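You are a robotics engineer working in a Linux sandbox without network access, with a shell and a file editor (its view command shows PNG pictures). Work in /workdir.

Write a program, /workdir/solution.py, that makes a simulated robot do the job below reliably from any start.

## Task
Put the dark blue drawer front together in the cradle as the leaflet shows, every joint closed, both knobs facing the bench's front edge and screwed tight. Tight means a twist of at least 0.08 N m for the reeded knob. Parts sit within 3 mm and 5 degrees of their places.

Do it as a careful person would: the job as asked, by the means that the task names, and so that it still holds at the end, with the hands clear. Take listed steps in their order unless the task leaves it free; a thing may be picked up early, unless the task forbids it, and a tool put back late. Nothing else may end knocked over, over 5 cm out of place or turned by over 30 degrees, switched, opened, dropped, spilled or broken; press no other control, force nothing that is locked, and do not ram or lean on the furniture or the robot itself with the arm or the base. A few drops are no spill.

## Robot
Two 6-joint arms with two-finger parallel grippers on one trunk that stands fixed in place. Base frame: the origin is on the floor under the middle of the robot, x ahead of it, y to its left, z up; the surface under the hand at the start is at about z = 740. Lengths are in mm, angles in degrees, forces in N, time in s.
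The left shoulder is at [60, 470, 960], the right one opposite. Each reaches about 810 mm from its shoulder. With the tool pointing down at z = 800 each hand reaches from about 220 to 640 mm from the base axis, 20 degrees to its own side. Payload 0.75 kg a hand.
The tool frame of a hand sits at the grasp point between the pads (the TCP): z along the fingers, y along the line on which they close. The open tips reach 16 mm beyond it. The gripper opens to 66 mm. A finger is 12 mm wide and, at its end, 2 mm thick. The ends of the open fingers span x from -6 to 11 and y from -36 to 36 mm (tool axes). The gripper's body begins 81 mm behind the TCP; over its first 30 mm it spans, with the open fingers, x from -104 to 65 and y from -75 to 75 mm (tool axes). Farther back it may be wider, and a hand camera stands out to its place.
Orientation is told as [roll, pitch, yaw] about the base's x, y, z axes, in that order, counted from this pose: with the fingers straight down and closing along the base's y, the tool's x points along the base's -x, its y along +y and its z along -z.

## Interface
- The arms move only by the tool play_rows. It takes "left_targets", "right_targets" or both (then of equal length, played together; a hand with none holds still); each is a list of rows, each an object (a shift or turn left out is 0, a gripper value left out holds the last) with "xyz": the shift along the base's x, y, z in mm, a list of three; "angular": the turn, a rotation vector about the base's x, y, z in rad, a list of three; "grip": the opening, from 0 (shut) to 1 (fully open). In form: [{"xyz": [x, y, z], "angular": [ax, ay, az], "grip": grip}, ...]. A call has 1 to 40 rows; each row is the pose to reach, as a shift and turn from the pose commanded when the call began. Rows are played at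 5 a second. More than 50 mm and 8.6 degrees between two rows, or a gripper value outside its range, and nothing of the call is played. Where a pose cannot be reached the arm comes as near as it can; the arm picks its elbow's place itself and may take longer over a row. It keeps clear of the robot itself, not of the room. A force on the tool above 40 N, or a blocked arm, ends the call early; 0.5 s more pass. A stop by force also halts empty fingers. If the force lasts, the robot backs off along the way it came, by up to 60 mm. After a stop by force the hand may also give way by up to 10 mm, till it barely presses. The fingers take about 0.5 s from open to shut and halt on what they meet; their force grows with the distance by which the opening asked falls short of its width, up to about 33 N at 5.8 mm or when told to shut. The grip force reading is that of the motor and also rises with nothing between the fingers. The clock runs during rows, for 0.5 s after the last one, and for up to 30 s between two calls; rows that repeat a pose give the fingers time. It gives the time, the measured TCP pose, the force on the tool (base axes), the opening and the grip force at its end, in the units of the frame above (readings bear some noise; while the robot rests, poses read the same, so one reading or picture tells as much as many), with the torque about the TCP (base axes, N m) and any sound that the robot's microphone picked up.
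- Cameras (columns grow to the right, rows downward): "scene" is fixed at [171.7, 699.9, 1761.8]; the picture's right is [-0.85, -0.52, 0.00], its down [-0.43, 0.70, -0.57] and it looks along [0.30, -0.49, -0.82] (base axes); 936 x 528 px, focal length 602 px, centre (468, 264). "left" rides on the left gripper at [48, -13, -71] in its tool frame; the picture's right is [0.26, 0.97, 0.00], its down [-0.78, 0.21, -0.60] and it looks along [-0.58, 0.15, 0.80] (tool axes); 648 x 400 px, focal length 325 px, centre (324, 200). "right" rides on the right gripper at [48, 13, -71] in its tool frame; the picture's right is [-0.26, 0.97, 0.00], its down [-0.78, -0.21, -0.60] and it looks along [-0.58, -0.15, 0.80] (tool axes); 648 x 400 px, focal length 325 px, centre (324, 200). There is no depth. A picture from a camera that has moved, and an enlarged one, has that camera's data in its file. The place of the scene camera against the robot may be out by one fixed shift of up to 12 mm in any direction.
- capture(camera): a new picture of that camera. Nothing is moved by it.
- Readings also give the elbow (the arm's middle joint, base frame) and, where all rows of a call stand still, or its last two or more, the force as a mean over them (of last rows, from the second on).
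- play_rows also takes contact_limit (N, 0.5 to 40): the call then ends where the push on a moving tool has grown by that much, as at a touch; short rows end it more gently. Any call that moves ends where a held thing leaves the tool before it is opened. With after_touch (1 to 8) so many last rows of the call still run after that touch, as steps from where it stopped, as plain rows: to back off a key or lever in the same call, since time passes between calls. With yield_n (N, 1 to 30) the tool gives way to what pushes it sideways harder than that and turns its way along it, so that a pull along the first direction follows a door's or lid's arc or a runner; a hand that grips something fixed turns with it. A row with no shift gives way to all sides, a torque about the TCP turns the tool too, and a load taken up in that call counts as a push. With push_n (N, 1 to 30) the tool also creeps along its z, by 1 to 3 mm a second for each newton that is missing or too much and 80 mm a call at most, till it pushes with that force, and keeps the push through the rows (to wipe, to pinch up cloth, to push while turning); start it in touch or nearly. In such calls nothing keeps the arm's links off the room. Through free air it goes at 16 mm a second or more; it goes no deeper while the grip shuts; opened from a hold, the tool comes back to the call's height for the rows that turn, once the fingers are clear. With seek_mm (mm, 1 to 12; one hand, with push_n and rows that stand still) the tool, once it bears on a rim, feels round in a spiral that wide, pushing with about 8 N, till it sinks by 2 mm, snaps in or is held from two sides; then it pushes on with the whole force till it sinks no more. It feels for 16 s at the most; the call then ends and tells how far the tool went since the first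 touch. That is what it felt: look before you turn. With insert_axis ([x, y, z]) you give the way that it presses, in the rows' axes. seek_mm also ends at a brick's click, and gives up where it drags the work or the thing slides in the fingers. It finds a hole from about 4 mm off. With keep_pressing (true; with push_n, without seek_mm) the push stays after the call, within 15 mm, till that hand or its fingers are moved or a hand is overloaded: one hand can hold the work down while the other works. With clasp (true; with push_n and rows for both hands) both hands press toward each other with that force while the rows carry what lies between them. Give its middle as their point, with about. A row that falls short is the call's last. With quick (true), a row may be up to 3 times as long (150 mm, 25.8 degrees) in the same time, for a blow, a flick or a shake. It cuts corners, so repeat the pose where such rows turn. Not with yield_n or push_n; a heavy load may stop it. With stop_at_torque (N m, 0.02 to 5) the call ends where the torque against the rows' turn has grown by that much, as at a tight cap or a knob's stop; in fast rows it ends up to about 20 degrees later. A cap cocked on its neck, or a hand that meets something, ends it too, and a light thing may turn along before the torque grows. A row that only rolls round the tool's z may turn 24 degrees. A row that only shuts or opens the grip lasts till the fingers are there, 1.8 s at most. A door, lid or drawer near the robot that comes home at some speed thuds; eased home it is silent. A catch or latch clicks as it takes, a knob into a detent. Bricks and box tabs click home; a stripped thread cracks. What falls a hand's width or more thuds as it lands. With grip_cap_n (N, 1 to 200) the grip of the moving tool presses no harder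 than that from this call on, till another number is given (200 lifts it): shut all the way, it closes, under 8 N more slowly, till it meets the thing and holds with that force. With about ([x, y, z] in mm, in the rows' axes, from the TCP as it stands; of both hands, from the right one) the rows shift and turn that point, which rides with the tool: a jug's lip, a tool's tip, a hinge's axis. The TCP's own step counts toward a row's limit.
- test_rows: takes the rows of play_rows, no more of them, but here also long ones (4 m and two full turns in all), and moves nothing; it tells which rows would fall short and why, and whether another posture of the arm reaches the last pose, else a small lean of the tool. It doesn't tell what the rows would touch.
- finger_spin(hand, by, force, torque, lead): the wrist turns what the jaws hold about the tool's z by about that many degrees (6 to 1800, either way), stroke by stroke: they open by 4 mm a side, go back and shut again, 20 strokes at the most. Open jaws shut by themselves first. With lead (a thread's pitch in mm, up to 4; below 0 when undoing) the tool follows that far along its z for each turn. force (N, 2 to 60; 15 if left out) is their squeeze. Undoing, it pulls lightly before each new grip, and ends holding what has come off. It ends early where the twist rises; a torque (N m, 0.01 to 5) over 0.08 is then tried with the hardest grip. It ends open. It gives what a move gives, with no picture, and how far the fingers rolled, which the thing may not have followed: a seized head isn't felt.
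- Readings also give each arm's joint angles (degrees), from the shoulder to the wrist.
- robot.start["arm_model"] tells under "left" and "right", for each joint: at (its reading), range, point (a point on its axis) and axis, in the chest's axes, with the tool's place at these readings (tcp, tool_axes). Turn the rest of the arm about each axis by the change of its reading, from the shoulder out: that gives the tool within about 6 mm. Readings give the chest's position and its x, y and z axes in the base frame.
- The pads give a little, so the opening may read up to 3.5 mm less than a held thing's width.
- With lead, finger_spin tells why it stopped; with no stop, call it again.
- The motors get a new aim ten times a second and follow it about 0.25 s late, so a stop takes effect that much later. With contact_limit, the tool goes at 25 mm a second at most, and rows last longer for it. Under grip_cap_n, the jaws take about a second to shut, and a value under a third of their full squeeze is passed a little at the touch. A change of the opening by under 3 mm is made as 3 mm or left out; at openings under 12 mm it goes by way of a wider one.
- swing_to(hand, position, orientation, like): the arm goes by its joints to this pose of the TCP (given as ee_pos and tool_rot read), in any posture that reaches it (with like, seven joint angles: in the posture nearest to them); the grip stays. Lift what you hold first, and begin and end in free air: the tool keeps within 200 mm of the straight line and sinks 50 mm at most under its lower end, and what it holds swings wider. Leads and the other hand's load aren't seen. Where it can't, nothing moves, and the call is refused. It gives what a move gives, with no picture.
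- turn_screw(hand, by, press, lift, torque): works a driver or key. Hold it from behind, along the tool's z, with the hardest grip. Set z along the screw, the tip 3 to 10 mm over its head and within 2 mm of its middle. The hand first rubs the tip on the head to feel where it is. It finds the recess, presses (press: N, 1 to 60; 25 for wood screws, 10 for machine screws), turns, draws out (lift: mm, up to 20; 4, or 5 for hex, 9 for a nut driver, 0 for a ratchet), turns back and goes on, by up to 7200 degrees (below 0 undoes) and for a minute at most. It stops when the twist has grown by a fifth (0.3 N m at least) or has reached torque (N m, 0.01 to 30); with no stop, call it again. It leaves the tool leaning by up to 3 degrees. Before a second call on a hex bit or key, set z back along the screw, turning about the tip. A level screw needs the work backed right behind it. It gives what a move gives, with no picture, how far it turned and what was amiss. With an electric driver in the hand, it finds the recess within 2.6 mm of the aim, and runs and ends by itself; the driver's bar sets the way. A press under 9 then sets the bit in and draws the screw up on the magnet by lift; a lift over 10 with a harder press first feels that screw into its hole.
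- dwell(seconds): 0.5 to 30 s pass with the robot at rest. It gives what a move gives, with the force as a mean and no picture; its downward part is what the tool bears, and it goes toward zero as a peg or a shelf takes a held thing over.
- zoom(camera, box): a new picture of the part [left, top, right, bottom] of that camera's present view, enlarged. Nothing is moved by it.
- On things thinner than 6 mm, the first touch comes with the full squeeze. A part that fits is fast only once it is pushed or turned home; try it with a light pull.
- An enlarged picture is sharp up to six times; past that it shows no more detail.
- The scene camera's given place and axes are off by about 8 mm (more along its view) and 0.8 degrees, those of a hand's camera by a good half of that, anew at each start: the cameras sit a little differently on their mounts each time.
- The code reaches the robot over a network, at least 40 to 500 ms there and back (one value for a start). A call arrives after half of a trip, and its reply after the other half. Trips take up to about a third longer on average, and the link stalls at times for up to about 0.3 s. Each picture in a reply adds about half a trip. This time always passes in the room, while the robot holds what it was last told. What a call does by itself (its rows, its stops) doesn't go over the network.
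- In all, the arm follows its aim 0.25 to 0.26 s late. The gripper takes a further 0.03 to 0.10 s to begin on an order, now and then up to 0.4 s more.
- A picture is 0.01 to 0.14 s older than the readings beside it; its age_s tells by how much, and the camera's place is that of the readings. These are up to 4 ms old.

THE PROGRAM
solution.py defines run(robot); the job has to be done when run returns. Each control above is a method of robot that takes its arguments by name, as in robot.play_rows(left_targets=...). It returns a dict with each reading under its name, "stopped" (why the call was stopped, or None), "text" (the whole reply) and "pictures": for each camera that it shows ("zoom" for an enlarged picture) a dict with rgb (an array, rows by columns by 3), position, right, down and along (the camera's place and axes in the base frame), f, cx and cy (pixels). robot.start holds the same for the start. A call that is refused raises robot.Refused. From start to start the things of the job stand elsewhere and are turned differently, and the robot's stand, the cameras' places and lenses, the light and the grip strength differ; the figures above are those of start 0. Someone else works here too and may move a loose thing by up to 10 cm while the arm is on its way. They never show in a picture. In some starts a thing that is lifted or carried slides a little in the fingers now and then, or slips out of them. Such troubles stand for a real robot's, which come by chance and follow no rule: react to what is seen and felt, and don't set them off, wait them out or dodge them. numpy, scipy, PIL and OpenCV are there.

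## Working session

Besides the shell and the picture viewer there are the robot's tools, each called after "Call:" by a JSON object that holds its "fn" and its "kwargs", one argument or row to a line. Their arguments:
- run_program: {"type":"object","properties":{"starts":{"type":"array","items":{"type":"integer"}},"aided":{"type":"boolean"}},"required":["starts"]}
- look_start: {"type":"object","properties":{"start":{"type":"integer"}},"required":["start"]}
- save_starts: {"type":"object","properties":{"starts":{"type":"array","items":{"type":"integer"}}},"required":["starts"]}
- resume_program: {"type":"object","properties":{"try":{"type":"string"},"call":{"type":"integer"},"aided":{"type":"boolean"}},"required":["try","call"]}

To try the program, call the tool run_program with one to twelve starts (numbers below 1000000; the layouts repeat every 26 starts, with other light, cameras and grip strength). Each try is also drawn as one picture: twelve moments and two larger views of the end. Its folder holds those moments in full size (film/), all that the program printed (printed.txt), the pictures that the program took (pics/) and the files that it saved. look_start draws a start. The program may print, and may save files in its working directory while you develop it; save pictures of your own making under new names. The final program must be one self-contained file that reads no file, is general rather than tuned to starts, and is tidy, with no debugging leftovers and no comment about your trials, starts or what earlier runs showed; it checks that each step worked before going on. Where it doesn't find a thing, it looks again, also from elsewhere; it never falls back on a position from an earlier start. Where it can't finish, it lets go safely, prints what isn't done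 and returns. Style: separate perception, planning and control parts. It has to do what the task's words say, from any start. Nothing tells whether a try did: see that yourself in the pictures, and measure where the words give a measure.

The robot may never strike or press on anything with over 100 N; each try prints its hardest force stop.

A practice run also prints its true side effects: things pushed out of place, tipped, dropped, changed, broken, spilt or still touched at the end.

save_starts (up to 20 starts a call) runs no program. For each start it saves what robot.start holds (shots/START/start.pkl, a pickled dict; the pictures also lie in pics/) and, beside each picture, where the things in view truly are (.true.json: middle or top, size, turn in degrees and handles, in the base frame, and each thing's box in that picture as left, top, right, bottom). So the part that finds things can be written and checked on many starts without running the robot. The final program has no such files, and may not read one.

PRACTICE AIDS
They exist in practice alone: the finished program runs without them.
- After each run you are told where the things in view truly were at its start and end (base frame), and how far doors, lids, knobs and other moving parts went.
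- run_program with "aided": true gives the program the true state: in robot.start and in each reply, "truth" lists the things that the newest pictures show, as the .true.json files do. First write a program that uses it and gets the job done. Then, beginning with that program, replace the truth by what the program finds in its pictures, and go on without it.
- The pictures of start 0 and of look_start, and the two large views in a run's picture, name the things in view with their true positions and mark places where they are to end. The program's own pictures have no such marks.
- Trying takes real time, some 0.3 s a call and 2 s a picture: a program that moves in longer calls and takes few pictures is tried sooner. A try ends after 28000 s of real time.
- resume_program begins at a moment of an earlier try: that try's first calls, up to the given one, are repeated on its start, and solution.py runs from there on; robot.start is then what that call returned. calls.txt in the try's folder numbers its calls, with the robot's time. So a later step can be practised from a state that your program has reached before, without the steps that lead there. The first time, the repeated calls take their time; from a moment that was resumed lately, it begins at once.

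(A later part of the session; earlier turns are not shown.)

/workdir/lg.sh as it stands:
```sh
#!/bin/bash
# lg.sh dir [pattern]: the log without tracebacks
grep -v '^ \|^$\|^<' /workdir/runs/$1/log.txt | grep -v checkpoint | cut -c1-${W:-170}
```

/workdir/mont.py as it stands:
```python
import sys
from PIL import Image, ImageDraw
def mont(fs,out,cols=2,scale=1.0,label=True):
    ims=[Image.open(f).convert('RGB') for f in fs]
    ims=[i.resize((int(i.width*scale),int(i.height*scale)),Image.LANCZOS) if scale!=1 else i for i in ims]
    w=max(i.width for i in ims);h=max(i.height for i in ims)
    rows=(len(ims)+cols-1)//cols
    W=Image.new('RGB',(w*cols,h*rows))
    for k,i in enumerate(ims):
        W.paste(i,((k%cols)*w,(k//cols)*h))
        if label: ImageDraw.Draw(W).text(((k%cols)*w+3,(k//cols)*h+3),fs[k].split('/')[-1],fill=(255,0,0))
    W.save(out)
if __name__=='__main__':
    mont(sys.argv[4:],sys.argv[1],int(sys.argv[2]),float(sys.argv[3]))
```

```bash
cd /workdir; for s in 2 4 20 13; do d=runs/018_start$s; echo "== $s"; grep '^\[' $d/log.txt | grep "SETBACK\|PICK\|PASS\|LAY\|INSERT\|!\|GONE\|TIGHT\|PRESS\|INSPECT\|END\|CRASH" | sed -E 's/ q \[[^]]*\]//' | cut -c1-170; done
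```

```text
== 2
[17 30] PICK panel 22 right w5 at[-23.   1.  -2.] z[ 0.9 -0.2  0.4] x[ 0.5  0.3 -0.8] cost 7.2 None
[27 45] SETBACK Setback('there is no room to lay the panel down') ['make_room', 'move_aside']
[28 46] SETBACK Setback('there is no room to lay the panel down') ['deliver', 'move_aside']
[28 46] SETBACK Setback('there is no room to lay the panel down') ['deliver', 'move_aside']
[28 46] SETBACK Setback('there is no room to lay the panel down') ['deliver', 'move_aside']
[28 46] SETBACK Setback('there is no room to lay the panel down') ['deliver', 'move_aside']
[28 46] SETBACK Setback('there is no room to lay the panel down') ['deliver', 'move_aside']
[28 46] SETBACK Setback('there is no room to lay the panel down') []
[30 60] END Not done: bottom rail, left stile, right stile, muntin, left panel, right panel, top rail, left knob, right knob
== 4
[17 35] PICK rail 10 right w20 at[  0. -32.  12.] z[ 0.   0.3 -1. ] x[0.  1.  0.3] cost 1.8 bottom rail
[28 51] INSERT bottom rail right cost 0.3
[56 85] PICK upright 26 left w45 at[-8.  0. -6.] z[1.  0.  0.3] x[-0.3  0.   1. ] cost 0.2 left stile
[65 103] INSERT left stile left cost 0.1
[86 133] PICK upright 32 left w45 at[-8.  0. -4.] z[1. 0. 0.] x[0. 0. 1.] cost 2.0 right stile
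[94 146] PASS upright 32 w20 at[ -0.   4. -34.] z[0. 0. 1.] x[ 0. -1.  0.] cost 0.3 [367.8 -21.3 868.3]
[110 172] INSERT right stile right cost 0.3
[144 212] PICK upright 19 left w45 at[ -7.  -0. -26.] z[0.9 0.  0.5] x[-0.5  0.   0.9] cost 1.5 muntin
[153 230] INSERT muntin left cost 0.9
[174 259] PICK panel 49 right w5 at[-20.  -0.  -8.] z[0.9 0.  0.5] x[-0.5  0.   0.9] cost 0.3 right panel
[183 273] INSERT right panel right cost 0.0
[221 326] PICK panel 46 right w5 at[-23.   2.  -2.] z[ 0.9 -0.3  0.3] x[ 0.5  0.6 -0.6] cost 0.4 left panel
[229 335] SETBACK Setback('there is no room to lay the panel down') ['deliver', 'move_aside']
[230 338] SETBACK Setback('there is no room to lay the panel down') ['deliver', 'move_aside']
[230 338] SETBACK Setback('there is no room to lay the panel down') ['deliver', 'move_aside']
[230 338] SETBACK Setback('there is no room to lay the panel down') ['deliver', 'move_aside']
[230 338] SETBACK Setback('there is no room to lay the panel down') ['deliver', 'move_aside']
[230 338] SETBACK Setback('there is no room to lay the panel down') ['deliver', 'move_aside']
[230 338] SETBACK Setback('there is no room to lay the panel down') []
[232 351] END Not done: left panel, top rail, left knob, right knob
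== 20
[17 30] PICK rail 13 right w20 at[  0. -32.  12.] z[ 0.   0.3 -1. ] x[0.  1.  0.3] cost 1.4 bottom rail
[26 44] INSERT bottom rail right cost 0.7
[60 73] PICK knob 56 right w30 at[-30.  -0.  -3.] z[0.9 0.  0.3] x[ 0.3  0.  -0.9] cost 7.2 None
[68 85] LAY knob 56 [ 366.  -420.3  740. ] cost 0.3
[77 100] PICK upright 45 left w45 at[-7.  0. -8.] z[0.9 0.  0.5] x[-0.5  0.   0.9] cost 0.7 left stile
[85 116] INSERT left stile left cost 0.0
[107 143] PICK upright 52 left w45 at[-8.  0.  4.] z[1. 0. 0.] x[ 0.  0. -1.] cost 2.7 right stile
[115 157] PASS upright 52 w20 at[ -0.  -4. -34.] z[0. 0. 1.] x[0. 1. 0.] cost 0.3 [391.  -62.  889.9]
[131 188] INSERT right stile right cost 0.3
[165 221] PICK upright 38 left w45 at[-7.  0. -8.] z[0.9 0.  0.5] x[-0.5  0.   0.9] cost 0.7 muntin
[173 236] INSERT muntin left cost 0.3
[198 265] PICK panel 21 right w5 at[-21.  -0.   6.] z[ 1.   0.  -0.3] x[-0.3  0.  -1. ] cost 0.1 right panel
[206 282] SETBACK Setback('there is no room to lay the panel down') ['deliver', 'move_aside']
[207 285] SETBACK Setback('there is no room to lay the panel down') ['deliver', 'move_aside']
[207 285] SETBACK Setback('there is no room to lay the panel down') ['deliver', 'move_aside']
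[207 285] SETBACK Setback('there is no room to lay the panel down') ['deliver', 'move_aside']
[207 285] SETBACK Setback('there is no room to lay the panel down') ['deliver', 'move_aside']
[207 285] SETBACK Setback('there is no room to lay the panel down') ['deliver', 'move_aside']
[207 285] SETBACK Setback('there is no room to lay the panel down') []
[209 301] END Not done: left panel, right panel, top rail, left knob, right knob
== 13
[15 28]     look upright 32 d0.8/0.1 91/115 60/72 59/71  GONE ['rail 53'] ERR [-2.6 -2.8  0.3]
[30 50] PICK rail 40 left w45 at[-10. -31.  -0.] z[0.8 0.6 0. ] x[ 0.6 -0.8  0. ] cost 3.8 bottom rail
[38 64] PASS rail 40 w20 at[ 0.  4. 12.] z[ 0.  -0.3 -1. ] x[ 0.  -1.   0.3] cost 0.2 [439.9 -47.6 866.5]
[52 80] INSERT bottom rail right cost 0.1
[81 109] PICK upright 19 left w45 at[-7.  0. -8.] z[0.9 0.  0.5] x[-0.5  0.   0.9] cost 0.4 left stile
[90 124] INSERT left stile left cost 0.1
[110 151] PICK upright 32 left w45 at[-8.  0.  4.] z[1. 0. 0.] x[ 0.  0. -1.] cost 1.9 right stile
[119 165] PASS upright 32 w20 at[ 0. -4. 34.] z[ 0.  0. -1.] x[0. 1. 0.] cost 0.3 [404.2  13.4 881.2]
[134 186]     look upright 32 d0.9/0.7 62/112 71/83  GONE ['rail 78'] ERR [-1.2  0.8 -1.7]
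[134 186] INSERT right stile right cost 0.3
[169 234] PICK upright 97 left w45 at[-8.  0.  4.] z[1. 0. 0.] x[ 0.  0. -1.] cost 2.1 muntin
[177 246] PASS upright 97 w20 at[ -0.   4. -34.] z[0. 0. 1.] x[ 0. -1.  0.] cost 0.4 [355.7  84.7 871.3]
[191 266] INSERT muntin right cost 0.4
[194 278] SETBACK Lost("the upright isn't where it should be") ['deliver', 'insert', 'find', 'expect']
[195 279] INSERT muntin right cost 0.4
[197 280] SETBACK Lost("the upright isn't where it should be") ['deliver', 'insert', 'find', 'expect']
[198 281] INSERT muntin right cost 0.4
[200 282] SETBACK Lost("the upright isn't where it should be") ['deliver', 'insert', 'find', 'expect']
[201 284] SETBACK Setback('there is no room to lay the upright down') ['deliver', 'move_aside']
[201 284] SETBACK Setback('there is no room to lay the upright down') ['deliver', 'move_aside']
[201 284] SETBACK Setback('there is no room to lay the upright down') ['deliver', 'move_aside']
[201 284] SETBACK Setback('there is no room to lay the upright down') []
[203 295] END Not done: muntin, left panel, right panel, top rail, left knob, right knob
```

```bash
cd /workdir; ./lg.sh 018_start2 | head -20; echo; ./lg.sh 018_start4 | sed -n '/PICK panel 46/,$p' | head; echo;  ./lg.sh 018_start20 | sed -n '/PICK panel 21/,$p' | head -12; python3 mont.py /tmp/a.png 2 1 runs/018_start2/look0021.jpg runs/018_start2/look0027.jpg $(ls runs/018_start4/look*.jpg | tail -2) $(ls runs/018_start20/look*.jpg | tail -2)
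```

```text
[11 11] survey tied 8 of 8 ra14[321 -35 750] pa22[529  -6 752] mu28[426 291 750] cr36[476 -11 740] kn40[ 541 -439  740] pa46[ 380 -377  753] mu48[340 313 751] mu54[560 33
[13 22]     look rail 14 d1.7/0.3 118/136 106/106   ERR [ 2.4 -2.1  0.4]
[15 25]     look upright 48 d1.0/0.3 91/96 52/58   ERR [ 0.9 -2.9  0.6]
[17 30]     look rail 14 d0.5/0.3 77/121 61/63   ERR [ 1.7 -3.1  0.6]
[17 30] PICK panel 22 right w5 at[-23.   1.  -2.] z[ 0.9 -0.2  0.4] x[ 0.5  0.3 -0.8] cost 7.2 q [44. 54. 50.  2. 52.  6.] None
[19 37]     look panel 22 d1.1/0.6 56/60 64/64   ERR [ 2.7 -4.3 -0. ]
[21 38]     look panel 22 d0.3/0.4 29/35 64/65   ERR [ 2.4 -4.5  0.2]
[27 45]     look panel 22 d0.5/2.0 46/49 48/52   ERR [ 2.3 -4.7 -0.4]
[27 45]   held w5 at[-22.   1.  -3.] z[ 0.9 -0.2  0.4] x[ 0.5  0.3 -0.8] width 3.4
[27 45] SETBACK Setback('there is no room to lay the panel down') ['make_room', 'move_aside']
[28 46] SETBACK Setback('there is no room to lay the panel down') ['deliver', 'move_aside']
[28 46] SETBACK Setback('there is no room to lay the panel down') ['deliver', 'move_aside']
[28 46] SETBACK Setback('there is no room to lay the panel down') ['deliver', 'move_aside']
[28 46] SETBACK Setback('there is no room to lay the panel down') ['deliver', 'move_aside']
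[28 46] SETBACK Setback('there is no room to lay the panel down') ['deliver', 'move_aside']
[28 46] SETBACK Setback('there is no room to lay the panel down') []
[30 60] END Not done: bottom rail, left stile, right stile, muntin, left panel, right panel, top rail, left knob, right knob

[221 326] PICK panel 46 right w5 at[-23.   2.  -2.] z[ 0.9 -0.3  0.3] x[ 0.5  0.6 -0.6] cost 0.4 q [ 54.  20. 123. -41.  59. 125.] left panel
[223 329]     look panel 46 d0.1/0.1 31/35 69/70   ERR [-1.6  0.6 -1. ]
[225 331]     look panel 46 d0.2/0.1 15/19 72/76   ERR [-1.8  0.7 -1. ]
[229 335]     look panel 46 d1.7/2.1 5/5 63/71   ERR [-0.8  1.7  0.7]
[229 335]   held w5 at[-21.   2.  -3.] z[ 0.9 -0.3  0.4] x[ 0.5  0.6 -0.6] width 3.5
[229 335] SETBACK Setback('there is no room to lay the panel down') ['deliver', 'move_aside']
[230 338] SETBACK Setback('there is no room to lay the panel down') ['deliver', 'move_aside']
[230 338] SETBACK Setback('there is no room to lay the panel down') ['deliver', 'move_aside']
[230 338] SETBACK Setback('there is no room to lay the panel down') ['deliver', 'move_aside']
[230 338] SETBACK Setback('there is no room to lay the panel down') ['deliver', 'move_aside']

[198 265] PICK panel 21 right w5 at[-21.  -0.   6.] z[ 1.   0.  -0.3] x[-0.3  0.  -1. ] cost 0.1 q [ 23.  25. 104.   6.  65.  20.] right panel
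[200 276]     look panel 21 d0.6/0.2 52/54 63/67   ERR [ 2.4 -1.6  0. ]
[202 278]     look panel 21 d0.4/0.2 49/50 70/72   ERR [ 2.3 -1.3  0.2]
[206 282]     look panel 21 d0.6/1.7 65/66 63/70   ERR [ 1.9 -2.3  1.3]
[206 282]   held w5 at[-20.   1.   7.] z[ 1.  -0.  -0.3] x[-0.3 -0.  -1. ] width 3.4
[206 282] SETBACK Setback('there is no room to lay the panel down') ['deliver', 'move_aside']
[207 285] SETBACK Setback('there is no room to lay the panel down') ['deliver', 'move_aside']
[207 285] SETBACK Setback('there is no room to lay the panel down') ['deliver', 'move_aside']
[207 285] SETBACK Setback('there is no room to lay the panel down') ['deliver', 'move_aside']
[207 285] SETBACK Setback('there is no room to lay the panel down') ['deliver', 'move_aside']
[207 285] SETBACK Setback('there is no room to lay the panel down') ['deliver', 'move_aside']
[207 285] SETBACK Setback('there is no room to lay the panel down') []
```

View /tmp/a.png

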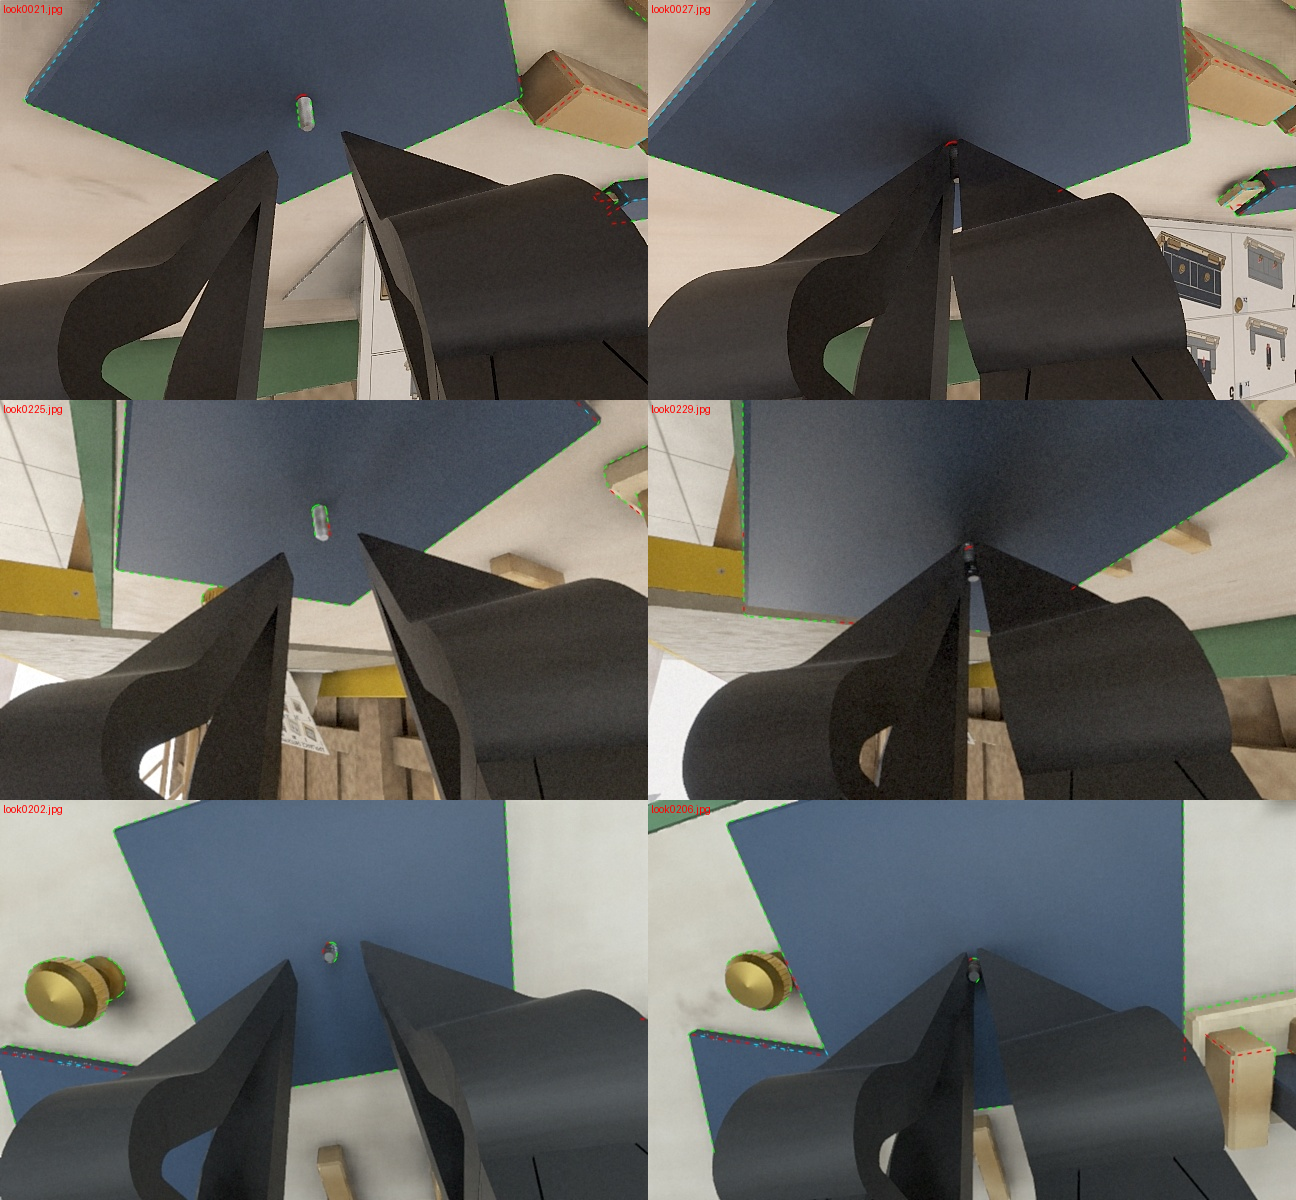

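```bash
cd /workdir; ./lg.sh 018_start13 | sed -n '/PICK upright 97/,$p' | head -22; python3 mont.py /tmp/a.png 2 0.8 $(ls runs/018_start13/look*.jpg | tail -8 | head -6)
```

```text
[169 234] PICK upright 97 left w45 at[-8.  0.  4.] z[1. 0. 0.] x[ 0.  0. -1.] cost 2.1 q [ 22.  17. 119.  -0.  43. -67.] muntin
[171 240]     look upright 97 d0.6/0.3 45/47 63/63   ERR [-8.1 -2.5 -1.5]
[173 241]     look upright 97 d0.3/0.1 18/18 75/75   ERR [-8.3 -2.5 -1.5]
[177 246]     look upright 97 d0.4/0.3 54/56 70/70   ERR [-8.5 -3.  -1.5]
[177 246]   held w45 at[-8.  0.  3.] z[ 1.  0. -0.] x[-0.  0. -1.] width 43.9
[177 246] PASS upright 97 w20 at[ -0.   4. -34.] z[0. 0. 1.] x[ 0. -1.  0.] cost 0.4 [355.7  84.7 871.3]
[179 253]     look upright 97 d2.8/0.1 46/58 52/52   ERR [-3.3 -3.  -0.3]
[182 259]     look upright 97 d0.1/0.3 61/85 94/97   ERR [-3.1 -3.3 -0. ]
[185 260]     look upright 97 d0.1/0.1 66/92 106/107   ERR [-3.1 -2.5  0.1]
[191 266]     look upright 97 d0.6/0.6 114/144 97/101   ERR [-2.6 -2.1 -0.3]
[191 266]   held w20 at[  1.   3. -34.] z[-0.  0.  1.] x[ 0. -1.  0.] width 18.9
[191 266] INSERT muntin right cost 0.4 q [ 43.  43.  47.  -1.  90. 133.]
[194 278]     look upright 97 d0.2/0.1 97/104 22/41 22/39 LOST  ERR [-1.6  1.1 -0.3]
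[194 278] SETBACK Lost("the upright isn't where it should be") ['deliver', 'insert', 'find', 'expect']
[195 279] INSERT muntin right cost 0.4 q [ 43.  43.  47.  -1.  90. 133.]
[197 280]     look upright 97 d0.1/0.0 94/98 20/47 25/47 LOST  ERR [-0.9  0.4 -0.1]
[197 280] SETBACK Lost("the upright isn't where it should be") ['deliver', 'insert', 'find', 'expect']
[198 281] INSERT muntin right cost 0.4 q [ 43.  43.  47.  -1.  90. 133.]
[200 282]     look upright 97 d0.0/0.0 95/100 20/44 21/47 LOST  ERR [-1.1  0.2 -0.5]
[200 282] SETBACK Lost("the upright isn't where it should be") ['deliver', 'insert', 'find', 'expect']
[201 284] SETBACK Setback('there is no room to lay the upright down') ['deliver', 'move_aside']
[201 284] SETBACK Setback('there is no room to lay the upright down') ['deliver', 'move_aside']
```

View /tmp/a.png

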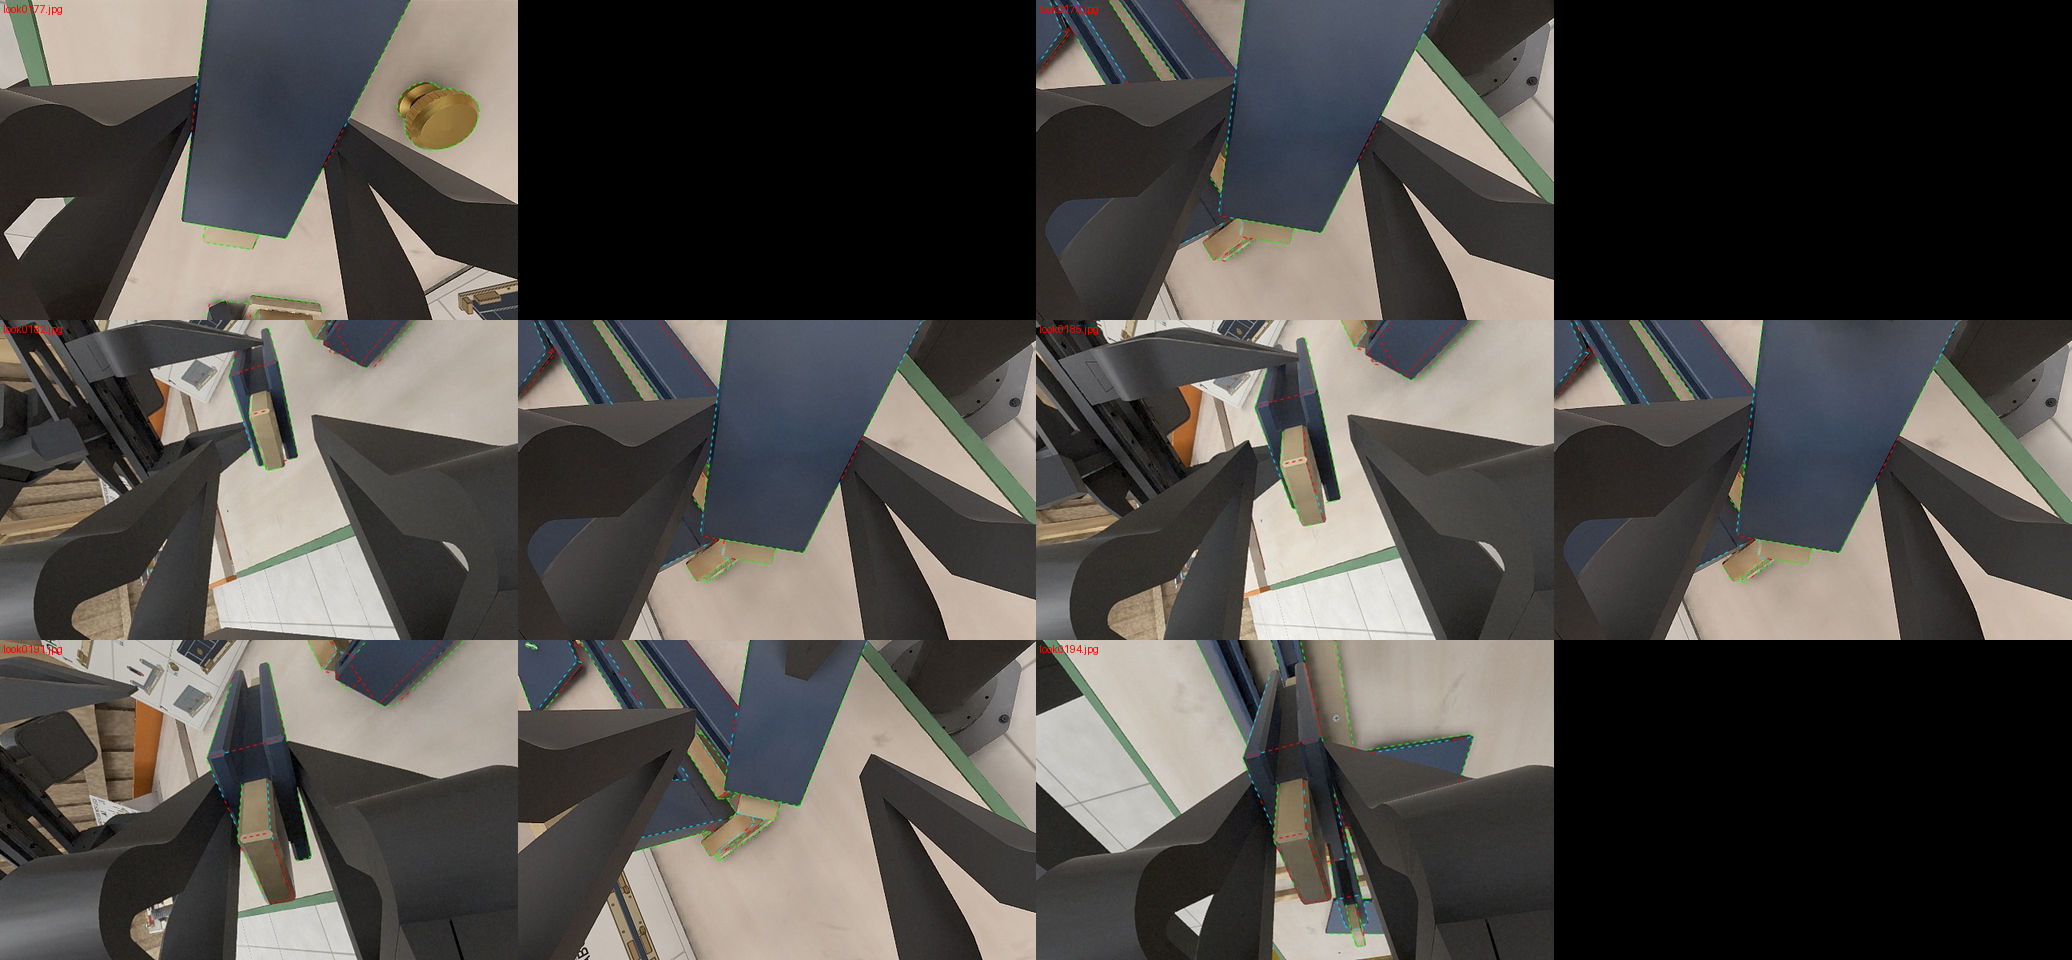

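```bash
cd /workdir; for s in 0 9 12 10; do d=runs/018_start$s; echo "== $s"; grep '^\[' $d/log.txt | grep "SETBACK\|PICK\|PASS\|LAY\|INSERT\|!\|GONE\|TIGHT\|PRESS\|INSPECT\|END\|CRASH" | sed -E 's/ q \[[^]]*\]//; s/ at\[.*\] cost/ c/' | cut -c1-150; done
```

```text
== 0
[21 42] PICK panel 27 right w5 c 8.1 None
[31 53] LAY panel 27 [ 585.9 -418.7  744. ] cost 0.8
[40 67] PICK rail 12 left w20 c 0.3 bottom rail
[48 82] INSERT bottom rail left cost 0.2
[76 106] PICK upright 52 left w45 c 0.4 left stile
[85 125] INSERT left stile left cost 0.1
[105 150] PICK upright 46 left w45 c 1.7 right stile
[115 163] INSERT right stile left cost 1.2
[136 196] PICK upright 39 left w45 c 0.2 muntin
[144 215]   ! play_rows stopped in row 5 (left hand): the held thing left the tool; the commanded pose is now the measured one | stopped in row 5 (lef
[144 215] SETBACK Lost("the upright isn't where it should be") ['pick', 'glide', 'follow']
[158 235] PICK upright 68 left w45 c 0.2 muntin
[166 248] INSERT muntin left cost 0.1
[187 279] PICK panel 27 right w5 c 0.4 right panel
[195 294] INSERT right panel right cost 0.1
[229 338] PICK panel 24 right w5 c 2.1 left panel
[231 345] SETBACK Lost("the panel isn't where it should be") ['pick', 'close_on', 'find', 'expect']
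[246 365] PICK panel 77 right w5 c 2.0 left panel
[254 378] PASS panel 77 w8 c 0.4 [370.9 -69.9 862.3]
[269 399] INSERT left panel left cost 0.2
[308 447] PICK rail 19 right w45 c 2.9 top rail
[316 462] PASS rail 19 w20 c 0.3 [374.  -68.8 922.8]
[332 491] INSERT top rail left cost 0.1
[366 530] PICK knob 60 left w30 c 2.1 right knob
[375 542] INSERT right knob left cost 1.7
[444 642] TIGHT False
[447 652]   ! play_rows stopped in row 14 (left hand): the held thing left the tool; the commanded pose is now the measured one | stopped in row 14 (l
[477 700] TIGHT False
[493 736] TIGHT True
[495 740] PICK knob 56 right w30 c 6.5 left knob
[503 752] LAY knob 56 [ 367.5 -448.2  740. ] cost 5.4
[513 774] PICK knob 56 right w30 c 6.1 left knob
[521 786] SETBACK Lost("the knob isn't where it should be") ['pick', 'find', 'expect']
[522 787] LAY knob 56 [ 475.5 -418.7  740. ] cost 5.1
[532 808] PICK knob 56 right w30 c 6.0 left knob
[540 819] LAY knob 56 [ 529.4 -368.9  740. ] cost 5.0
[550 838] PICK knob 56 right w30 c 6.0 left knob
[558 851] LAY knob 56 [ 513.5 -322.7  740. ] cost 5.0
[568 867] PICK knob 56 right w30 c 6.0 left knob
[576 874] SETBACK Lost("the knob isn't where it should be") ['pick', 'find', 'expect']
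[577 876] LAY knob 56 [ 469.6 -411.   740. ] cost 5.0
[587 893] PICK knob 56 right w30 c 6.0 left knob
[595 901] LAY knob 56 [ 451.7 -254.8  740. ] cost 5.0
[605 918] PICK knob 56 right w30 c 6.0 left knob
[613 926] LAY knob 56 [ 479.2 -287.6  740. ] cost 5.0
[623 946] PICK knob 56 right w30 c 6.0 left knob
[632 954] LAY knob 56 [ 497.4 -303.6  740. ] cost 5.0
[642 976] PICK knob 56 right w30 c 6.0 left knob
[650 983] LAY knob 56 [ 492.8 -390.7  740. ] cost 5.0
[660 1003] PICK knob 56 right w30 c 6.0 left knob
[668 1010] LAY knob 56 [ 304.1 -153.   740. ] cost 5.0
[679 1038] PICK knob 56 right w30 c 6.0 left knob
[687 1048] LAY knob 56 [ 456.5 -268.5  740. ] cost 5.0
[698 1073] PICK knob 56 right w30 c 6.0 left knob
[707 1088] LAY knob 56 [ 308.9 -117.4  740. ] cost 5.0
[717 1106] PICK knob 56 right w30 c 6.0 left knob
[726 1114] LAY knob 56 [ 479.4 -437.3  740. ] cost 5.0
[736 1136] PICK knob 56 right w30 c 6.0 left knob
[746 1145] LAY knob 56 [ 496.4 -407.1  740. ] cost 5.0
[756 1164] END Not done: left knob
== 9
[15 27] PICK rail 41 left w20 c 0.2 bottom rail
[23 40] INSERT bottom rail left cost 0.2
[49 75] PICK upright 34 left w45 c 0.4 left stile
[57 91] INSERT left stile left cost 0.2
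[76 116] PICK upright 20 left w45 c 0.8 right stile
[84 128] INSERT right stile left cost 0.5
[112 171] PICK upright 27 left w45 c 0.3 muntin
[120 188] INSERT muntin left cost 0.0
[141 216] PICK panel 44 right w5 c 0.6 right panel
[149 230] INSERT right panel right cost 0.4
[184 281] PICK panel 47 right w5 c 3.1 left panel
[194 303] PASS panel 47 w8 c 0.4 [336.6 -90.6 866.1]
[209 326] INSERT left panel left cost 0.3
[246 378] PICK rail 7 right w45 c 4.1 top rail
[256 393] PASS rail 7 w20 c 0.3 [344.5 -20.4 914.1]
[272 432] INSERT top rail left cost 0.1
[299 473] PICK knob 51 left w30 c 1.0 left knob
[307 487] INSERT left knob left cost 0.5
[368 618] TIGHT False
[377 639] TIGHT True
[379 643] PICK knob 55 right w30 c 6.0 right knob
[389 656] LAY knob 55 [ 441.2 -389.8  740. ] cost 5.0
[399 675] PICK knob 55 right w30 c 6.0 right knob
[407 689] LAY knob 55 [ 425.9 -285.3  740. ] cost 5.0
[418 716] PICK knob 55 right w30 c 6.0 right knob
[426 724] LAY knob 55 [ 508.  -317.5  740. ] cost 5.0
[436 744] PICK knob 55 right w30 c 6.0 right knob
[444 752] LAY knob 55 [ 447.8 -377.7  740. ] cost 5.0
[454 772] PICK knob 55 right w30 c 6.0 right knob
[462 780] LAY knob 55 [ 501.7 -379.3  740. ] cost 5.0
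[472 804] PICK knob 55 right w30 c 6.0 right knob
[480 812] LAY knob 55 [ 527.  -381.7  740. ] cost 5.0
[490 830] PICK knob 55 right w30 c 6.0 right knob
[498 839] LAY knob 55 [ 452.2 -383.3  740. ] cost 5.0
[508 857] PICK knob 55 right w30 c 6.0 right knob
[516 866] LAY knob 55 [ 489.7 -413.6  740. ] cost 5.0
[526 885] PICK knob 55 right w30 c 6.0 right knob
[534 893] LAY knob 55 [ 394.7 -285.7  740. ] cost 5.0
[544 914] PICK knob 55 right w30 c 6.0 right knob
[552 922] LAY knob 55 [ 470.4 -282.6  740. ] cost 5.0
[562 944] PICK knob 55 right w30 c 6.0 right knob
[570 952] LAY knob 55 [ 448.1 -391.7  740. ] cost 5.0
[580 972] PICK knob 55 right w30 c 6.0 right knob
[588 980] LAY knob 55 [ 480.6 -267.4  740. ] cost 5.0
[598 1006] PICK knob 55 right w30 c 6.0 right knob
[606 1014] LAY knob 55 [ 495.  -394.6  740. ] cost 5.0
[616 1033] PICK knob 55 right w30 c 6.0 right knob
[624 1041] LAY knob 55 [ 431.  -396.3  740. ] cost 5.0
[634 1062] PICK knob 55 right w30 c 6.0 right knob
[642 1071] LAY knob 55 [ 460.6 -408.8  740. ] cost 5.0
[652 1091] PICK knob 55 right w30 c 6.0 right knob
[660 1099] LAY knob 55 [ 462.5 -412.8  740. ] cost 5.0
[670 1118] PICK knob 55 right w30 c 6.0 right knob
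[678 1127] LAY knob 55 [ 519.  -404.3  740. ] cost 5.0
[689 1154] PICK knob 55 right w30 c 6.0 right knob
[697 1162] LAY knob 55 [ 486.2 -362.   740. ] cost 5.0
[708 1197] END Not done: right knob
== 12
[17 32] PICK panel 24 right w5 c 7.2 None
[25 42] LAY panel 24 [ 360.3 -541.7  744. ] cost 0.7
[34 59] PICK rail 21 right w20 c 1.5 bottom rail
[43 73] INSERT bottom rail right cost 0.6
[64 95] PICK upright 56 left w45 c 0.4 left stile
[73 113] INSERT left stile left cost 0.2
[102 148] PICK upright 31 left w45 c 1.9 right stile
[110 160] PASS upright 31 w20 c 0.3 [350.4  14.8 878. ]
[124 181] INSERT right stile right cost 0.2
[145 205] PICK upright 38 left w45 c 0.7 muntin
[154 222] INSERT muntin left cost 0.6
[176 252] PICK panel 12 right w5 c 0.1 right panel
[184 266] INSERT right panel right cost 0.1
[223 310] PICK panel 24 right w5 c 0.8 left panel
[232 328] INSERT left panel right cost 0.6
[269 376] PICK rail 9 left w45 c 3.3 top rail
[279 400] PASS rail 9 w20 c 1.5 [338.3  69.3 890.2]
[294 420] INSERT top rail right cost 0.6
[412 516] PICK knob 60 left w30 c 0.9 left knob
[421 533] INSERT left knob left cost 0.6
[433 562] SETBACK Lost("the knob isn't where it should be") ['deliver', 'insert', 'enter', 'line_up', 'find', 'expect']
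[433 562] INSERT left knob left cost 1.1
[440 569] SETBACK Lost("the knob isn't where it should be") ['deliver', 'insert', 'enter', 'line_up', 'find', 'expect']
[440 569] INSERT left knob left cost 1.1
[447 578] SETBACK Lost("the knob isn't where it should be") ['deliver', 'insert', 'enter', 'line_up', 'find', 'expect']
[447 578] LAY knob 60 [538.3 514.5 740. ] cost 0.0
[472 622] PICK knob 19 right w30 c 0.9 right knob
[480 636] INSERT right knob right cost 0.7
[540 775]   ! play_rows stopped in row 16 (right hand): the held thing left the tool; the commanded pose is now the measured one | stopped in row 16 (
[550 786] TIGHT True
[552 790] PICK knob 60 left w30 c 1.0 left knob
[561 805] INSERT left knob left cost 1.1
[565 830] SETBACK Lost("the knob isn't where it should be") ['deliver', 'insert', 'find', 'expect']
[566 831] INSERT left knob left cost 1.1
[568 832] SETBACK Lost("the knob isn't where it should be") ['deliver', 'insert', 'find', 'expect']
[569 834] INSERT left knob left cost 1.1
[571 835] SETBACK Lost("the knob isn't where it should be") ['deliver', 'insert', 'find', 'expect']
[571 835] LAY knob 60 [463.  325.7 740. ] cost 0.0
[582 859] END Not done: left knob
== 10
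[15 24] PICK panel 19 right w5 c 7.0 None
[24 34] LAY panel 19 [ 428.6 -560.4  744. ] cost 0.2
[33 52] PICK rail 14 left w20 c 1.3 bottom rail
[41 66] INSERT bottom rail left cost 0.6
[62 89] PICK upright 28 left w45 c 0.3 left stile
[71 104] INSERT left stile left cost 0.2
[93 137] PICK upright 34 left w45 c 1.9 right stile
[104 152] PASS upright 34 w20 c 0.4 [424.2 -12.5 885.3]
[121 189] INSERT right stile right cost 0.2
[142 215] PICK upright 54 left w45 c 0.6 muntin
[150 229] INSERT muntin left cost 0.3
[172 256] PICK panel 52 right w5 c 0.1 right panel
[180 272] INSERT right panel right cost 0.1
[224 324] PICK panel 19 right w5 c 0.8 left panel
[237 345] INSERT left panel right cost 0.5
[291 406] PICK rail 7 right w45 c 3.4 top rail
[301 424] PASS rail 7 w20 c 1.5 [408.1 -87.2 925.4]
[317 443] INSERT top rail left cost 0.7
[342 472] PICK knob 56 right w30 c 1.2 right knob
[351 488] INSERT right knob right cost 1.0
[406 610]   ! play_rows stopped in row 16 (right hand): the held thing left the tool; the commanded pose is now the measured one | stopped in row 16 (
[422 626] TIGHT False
[423 630]   ! play_rows stopped in row 10 (right hand): the held thing left the tool; the commanded pose is now the measured one | stopped in row 10 (
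[431 638] TIGHT True
[433 641] PICK knob 46 left w30 c 1.3 left knob
[442 654] INSERT left knob left cost 1.3
[446 672] SETBACK Lost("the knob isn't where it should be") ['deliver', 'insert', 'find', 'expect']
[447 674] INSERT left knob left cost 1.3
[503 793] SETBACK Lost("the knob isn't where it should be") ['deliver', 'insert', 'tighten', 'centre_on', 'find', 'expect']
[518 818] RETIGHTEN left knob
[518 818] SETBACK Setback('the left knob is out of reach') ['retighten', 'reach']
[533 840] RETIGHTEN left knob
[533 840] SETBACK Setback('the left knob is out of reach') ['retighten', 'reach']
[548 862] RETIGHTEN left knob
[548 862] SETBACK Setback('the left knob is out of reach') ['retighten', 'reach']
[563 884] RETIGHTEN left knob
[563 884] SETBACK Setback('the left knob is out of reach') ['retighten', 'reach']
[565 895] END Not done: left knob
```

```bash
cd /workdir; ./lg.sh 018_start12 | sed -n '/INSERT top rail/,/PICK knob/p' | cut -c1-140 | awk 'NR<42 || NR>125'; echo; ./lg.sh 018_start10 | sed -n '/INSERT top rail/,/PICK knob/p' | cut -c1-140
```

```text
[294 420] INSERT top rail right cost 0.6 q [ 39.  39.  50.  25.  73. -55.]
[297 435]     look rail 9 d0.1/0.1 28/30 43/43   ERR [-0.5 -1.9  0.1]
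[301 440]     look rail 9 d1.0/0.8 54/65 118/135   ERR [ 0.  -1.  -0.1]
[301 440]     lift 27.9..30.1 aside 1.3 [ 0.7  1.  29. ] rot [0.3 0.5 0.1] F [0. 1. 2.]
[306 443]     look rail 9 d0.1/0.4 53/66 133/136   ERR [ 0.1 -0.9 -0.3]
[306 443]     lift 24.6..24.8 aside 1.1 [ 0.6 -0.9 24.7] rot [ 0.   0.3 -0. ] F [-9. -6. -2.]
[306 443]     lift 24.6..24.8 aside 1.1 [ 0.6 -0.9 24.7] rot [ 0.   0.3 -0. ] F [-9. -6. -2.]
[307 444]     lift 19.3..21.8 aside 3.2 [ 2.  -0.1 20.6] rot [ 0.4 -0.3 -0.4] F [11.  7. 12.]
[308 446]     lift 18.5..22.8 aside 3.9 [ 2.3  0.2 20.6] rot [ 0.7 -0.6 -0.4] F [11.  5. 13.]
[309 447]     lift 18.7..20.8 aside 3.3 [ 1.5 -0.9 19.8] rot [-0.2 -1.6  0.3] F [-4. -0. 12.]
[311 447]     look rail 9 d0.3/0.3 54/61 112/128   ERR [ 1.1 -1.2  0.9]
[311 447]     lift 19.4..20.5 aside 1.4 [-0.8 -1.3 19.9] rot [-0.  -2.4  0.1] F [-4. -0. 12.]
[314 448]     look rail 9 d0.4/0.2 50/60 106/125 104/125   ERR [ 0.7 -0.7 -0.5]
[314 448]     lift 19.7..23.4 aside 2.8 [-2.8 -1.8 21.5] rot [-0.5 -2.3  0. ] F [ 3.  2. -7.]
[319 452]     look rail 9 d0.4/0.2 55/63 114/123   ERR [ 0.8 -0.8 -0.1]
[319 452]     lift 21.7..22.2 aside 1.2 [ 0.5  0.2 21.9] rot [0.1 0.2 0.2] F [18. 13. -1.]
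[322 453]     look rail 9 d0.4/0.1 52/65 112/125   ERR [ 0.1 -0.6 -0.2]
[322 453]     lift 22.5..23.1 aside 0.7 [ 0.  -0.6 22.8] rot [-0.1  0.1 -0.1] F [18. 12. -0.]
[322 453]     lift 22.5..23.1 aside 0.7 [ 0.  -0.6 22.8] rot [-0.1  0.1 -0.1] F [18. 12. -0.]
[323 455]     lift 19.0..21.5 aside 1.2 [-0.2  1.  20.2] rot [ 0.4 -0.1 -0.1] F [-3. -4.  6.]
[324 456]     lift 19.0..21.5 aside 1.4 [-0.2  1.2 20.2] rot [ 0.4 -0.1  0. ] F [-5. -6.  6.]
[325 457]     lift 19.5..20.2 aside 2.4 [ 0.3  0.6 19.8] rot [-0.  -1.1  0.5] F [10. 11. 16.]
[327 457]     look rail 9 d0.2/0.2 50/65 113/124   ERR [ 0.6 -1.1 -0.4]
[327 457]     lift 18.9..20.2 aside 3.1 [ 1.2  0.9 19.6] rot [ 0.2 -0.8  0.5] F [10. 11. 16.]
[330 459]     look rail 9 d0.4/0.2 55/68 102/125 111/127   ERR [ 0.2 -0.3 -0.8]
[330 459]     lift 22.0..22.6 aside 2.0 [-0.  -0.3 22.3] rot [-0.1 -0.7  0.5] F [11.  7. -3.]
[335 462]     look rail 9 d0.4/0.1 56/67 129/133   ERR [-0.2 -0.6 -0.9]
[335 462]     lift 23.6..24.7 aside 1.3 [-0.4  0.4 24.2] rot [0.2 0.1 0.2] F [-2. -1. -8.]
[341 466]     look rail 9 d0.1/0.4 56/67 133/136   ERR [ 0.6 -1.1 -0.7]
[341 466]     lift 23.9..24.9 aside 1.9 [-0.6 -0.1 24.4] rot [0.1 0.2 0.4] F [-15. -12.  -5.]
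[345 468]     look rail 9 d0.0/0.1 53/65 129/134   ERR [ 0.9 -1.6  0. ]
[345 468]     lift 24.9..27.3 aside 1.5 [-0.3  1.4 26.1] rot [ 0.4  0.1 -0. ] F [14. 11. -1.]
[352 473]     look rail 9 d0.2/0.5 56/67 127/131   ERR [ 0.3 -0.9 -0.5]
[352 473]     lift 22.8..24.1 aside 1.4 [ 1.  -1.  23.5] rot [ 0.2 -0.1  0. ] F [2. 3. 2.]
[352 473]     lift 22.8..24.1 aside 1.4 [ 1.  -1.  23.5] rot [ 0.2 -0.1  0. ] F [2. 3. 2.]
[353 475]     lift 19.0..20.8 aside 2.3 [ 2.   0.  19.9] rot [ 0.3 -0.2  0.1] F [-5. -7.  5.]
[354 476]     lift 17.0..23.8 aside 5.7 [ 4.6  1.9 20.4] rot [ 1.1 -0.8 -0.1] F [10.  6. 12.]
[355 478]     lift 18.9..20.3 aside 5.7 [ 4.7 -0.7 19.6] rot [ 0.1 -1.2  0.2] F [ 3.  6. 14.]
[357 478]     look rail 9 d0.3/0.1 55/66 115/125   ERR [ 0.8 -1.4  0.5]
[357 478]     lift 18.8..20.3 aside 2.0 [ 0.6 -0.5 19.5] rot [ 0.1 -2.5  0.1] F [ 3.  6. 14.]
[360 479]     look rail 9 d0.3/0.1 55/67 89/123 100/124   ERR [-0.3 -0.8 -0.9]

[317 443] INSERT top rail left cost 0.7 q [ 41.  39.  50.  23.  72. -52.]
[319 451]     look rail 7 d0.2/0.3 28/32 51/67 53/63   ERR [-1.4 -2.3  1. ]
[323 458]     look rail 7 d0.7/0.4 64/66 143/157   ERR [-1.  -0.9  1.5]
[323 458]     lift 28.9..30.2 aside 1.6 [-0.8  1.2 29.5] rot [-0.2  0.7  0. ] F [ 1. -2.  1.]
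[328 460]     look rail 7 d0.2/0.1 68/74 130/131   ERR [-1.6 -1.   0.9]
[328 460]     lift 22.8..23.0 aside 1.4 [ 0.4  0.1 22.9] rot [-0.   0.   0.3] F [-5.  4. -5.]
[331 462]     look rail 7 d0.1/0.1 68/76 141/155   ERR [-1.  -1.3  1.1]
[331 462]     lift 26.1..26.2 aside 0.4 [ 0.1 -0.2 26.1] rot [-0.   0.1 -0.1] F [-8.  6. -6.]
[331 462]     lift 26.1..26.2 aside 0.4 [ 0.1 -0.2 26.1] rot [-0.   0.1 -0.1] F [-8.  6. -6.]
[332 463]     lift 16.4..18.1 aside 1.4 [ 1.1 -0.4 17.3] rot [-0.2 -0.3  0. ] F [ 4. -2.  3.]
[333 464]     lift 9.1..10.7 aside 1.9 [ 1.  -1.   9.9] rot [-0.2 -0.4  0.1] F [ 2. -1.  4.]
[334 466]     lift 1.8..2.2 aside 1.3 [ 0.9 -0.6  2. ] rot [ 0.1 -0.3  0. ] F [ 8. -9. 12.]
[336 466]     look rail 7 d1.0/0.2 46/51 86/93   ERR [-0.5  0.1  0.3]
[336 466]     lift 0.9..1.5 aside 3.0 [2.8 0.2 1.2] rot [ 0.1  0.4 -0.1] F [ 8. -9. 12.]
[341 470]     look rail 7 d3.4/1.6 33/35 83/113 90/96   ERR [0.8 4.3 0.2]
[341 470]     lift 0.4..1.4 aside 2.7 [ 3.2 -0.1  0.9] rot [ 0.1  1.6 -0. ] F 
[342 472] PICK knob 56 right w30 at[-29.  -0.  -0.] z[1. 0. 0.] x[0. 0. 1.] cost 1.2 q [  5.   9. 132.   1.  40. 140.] right knob
```

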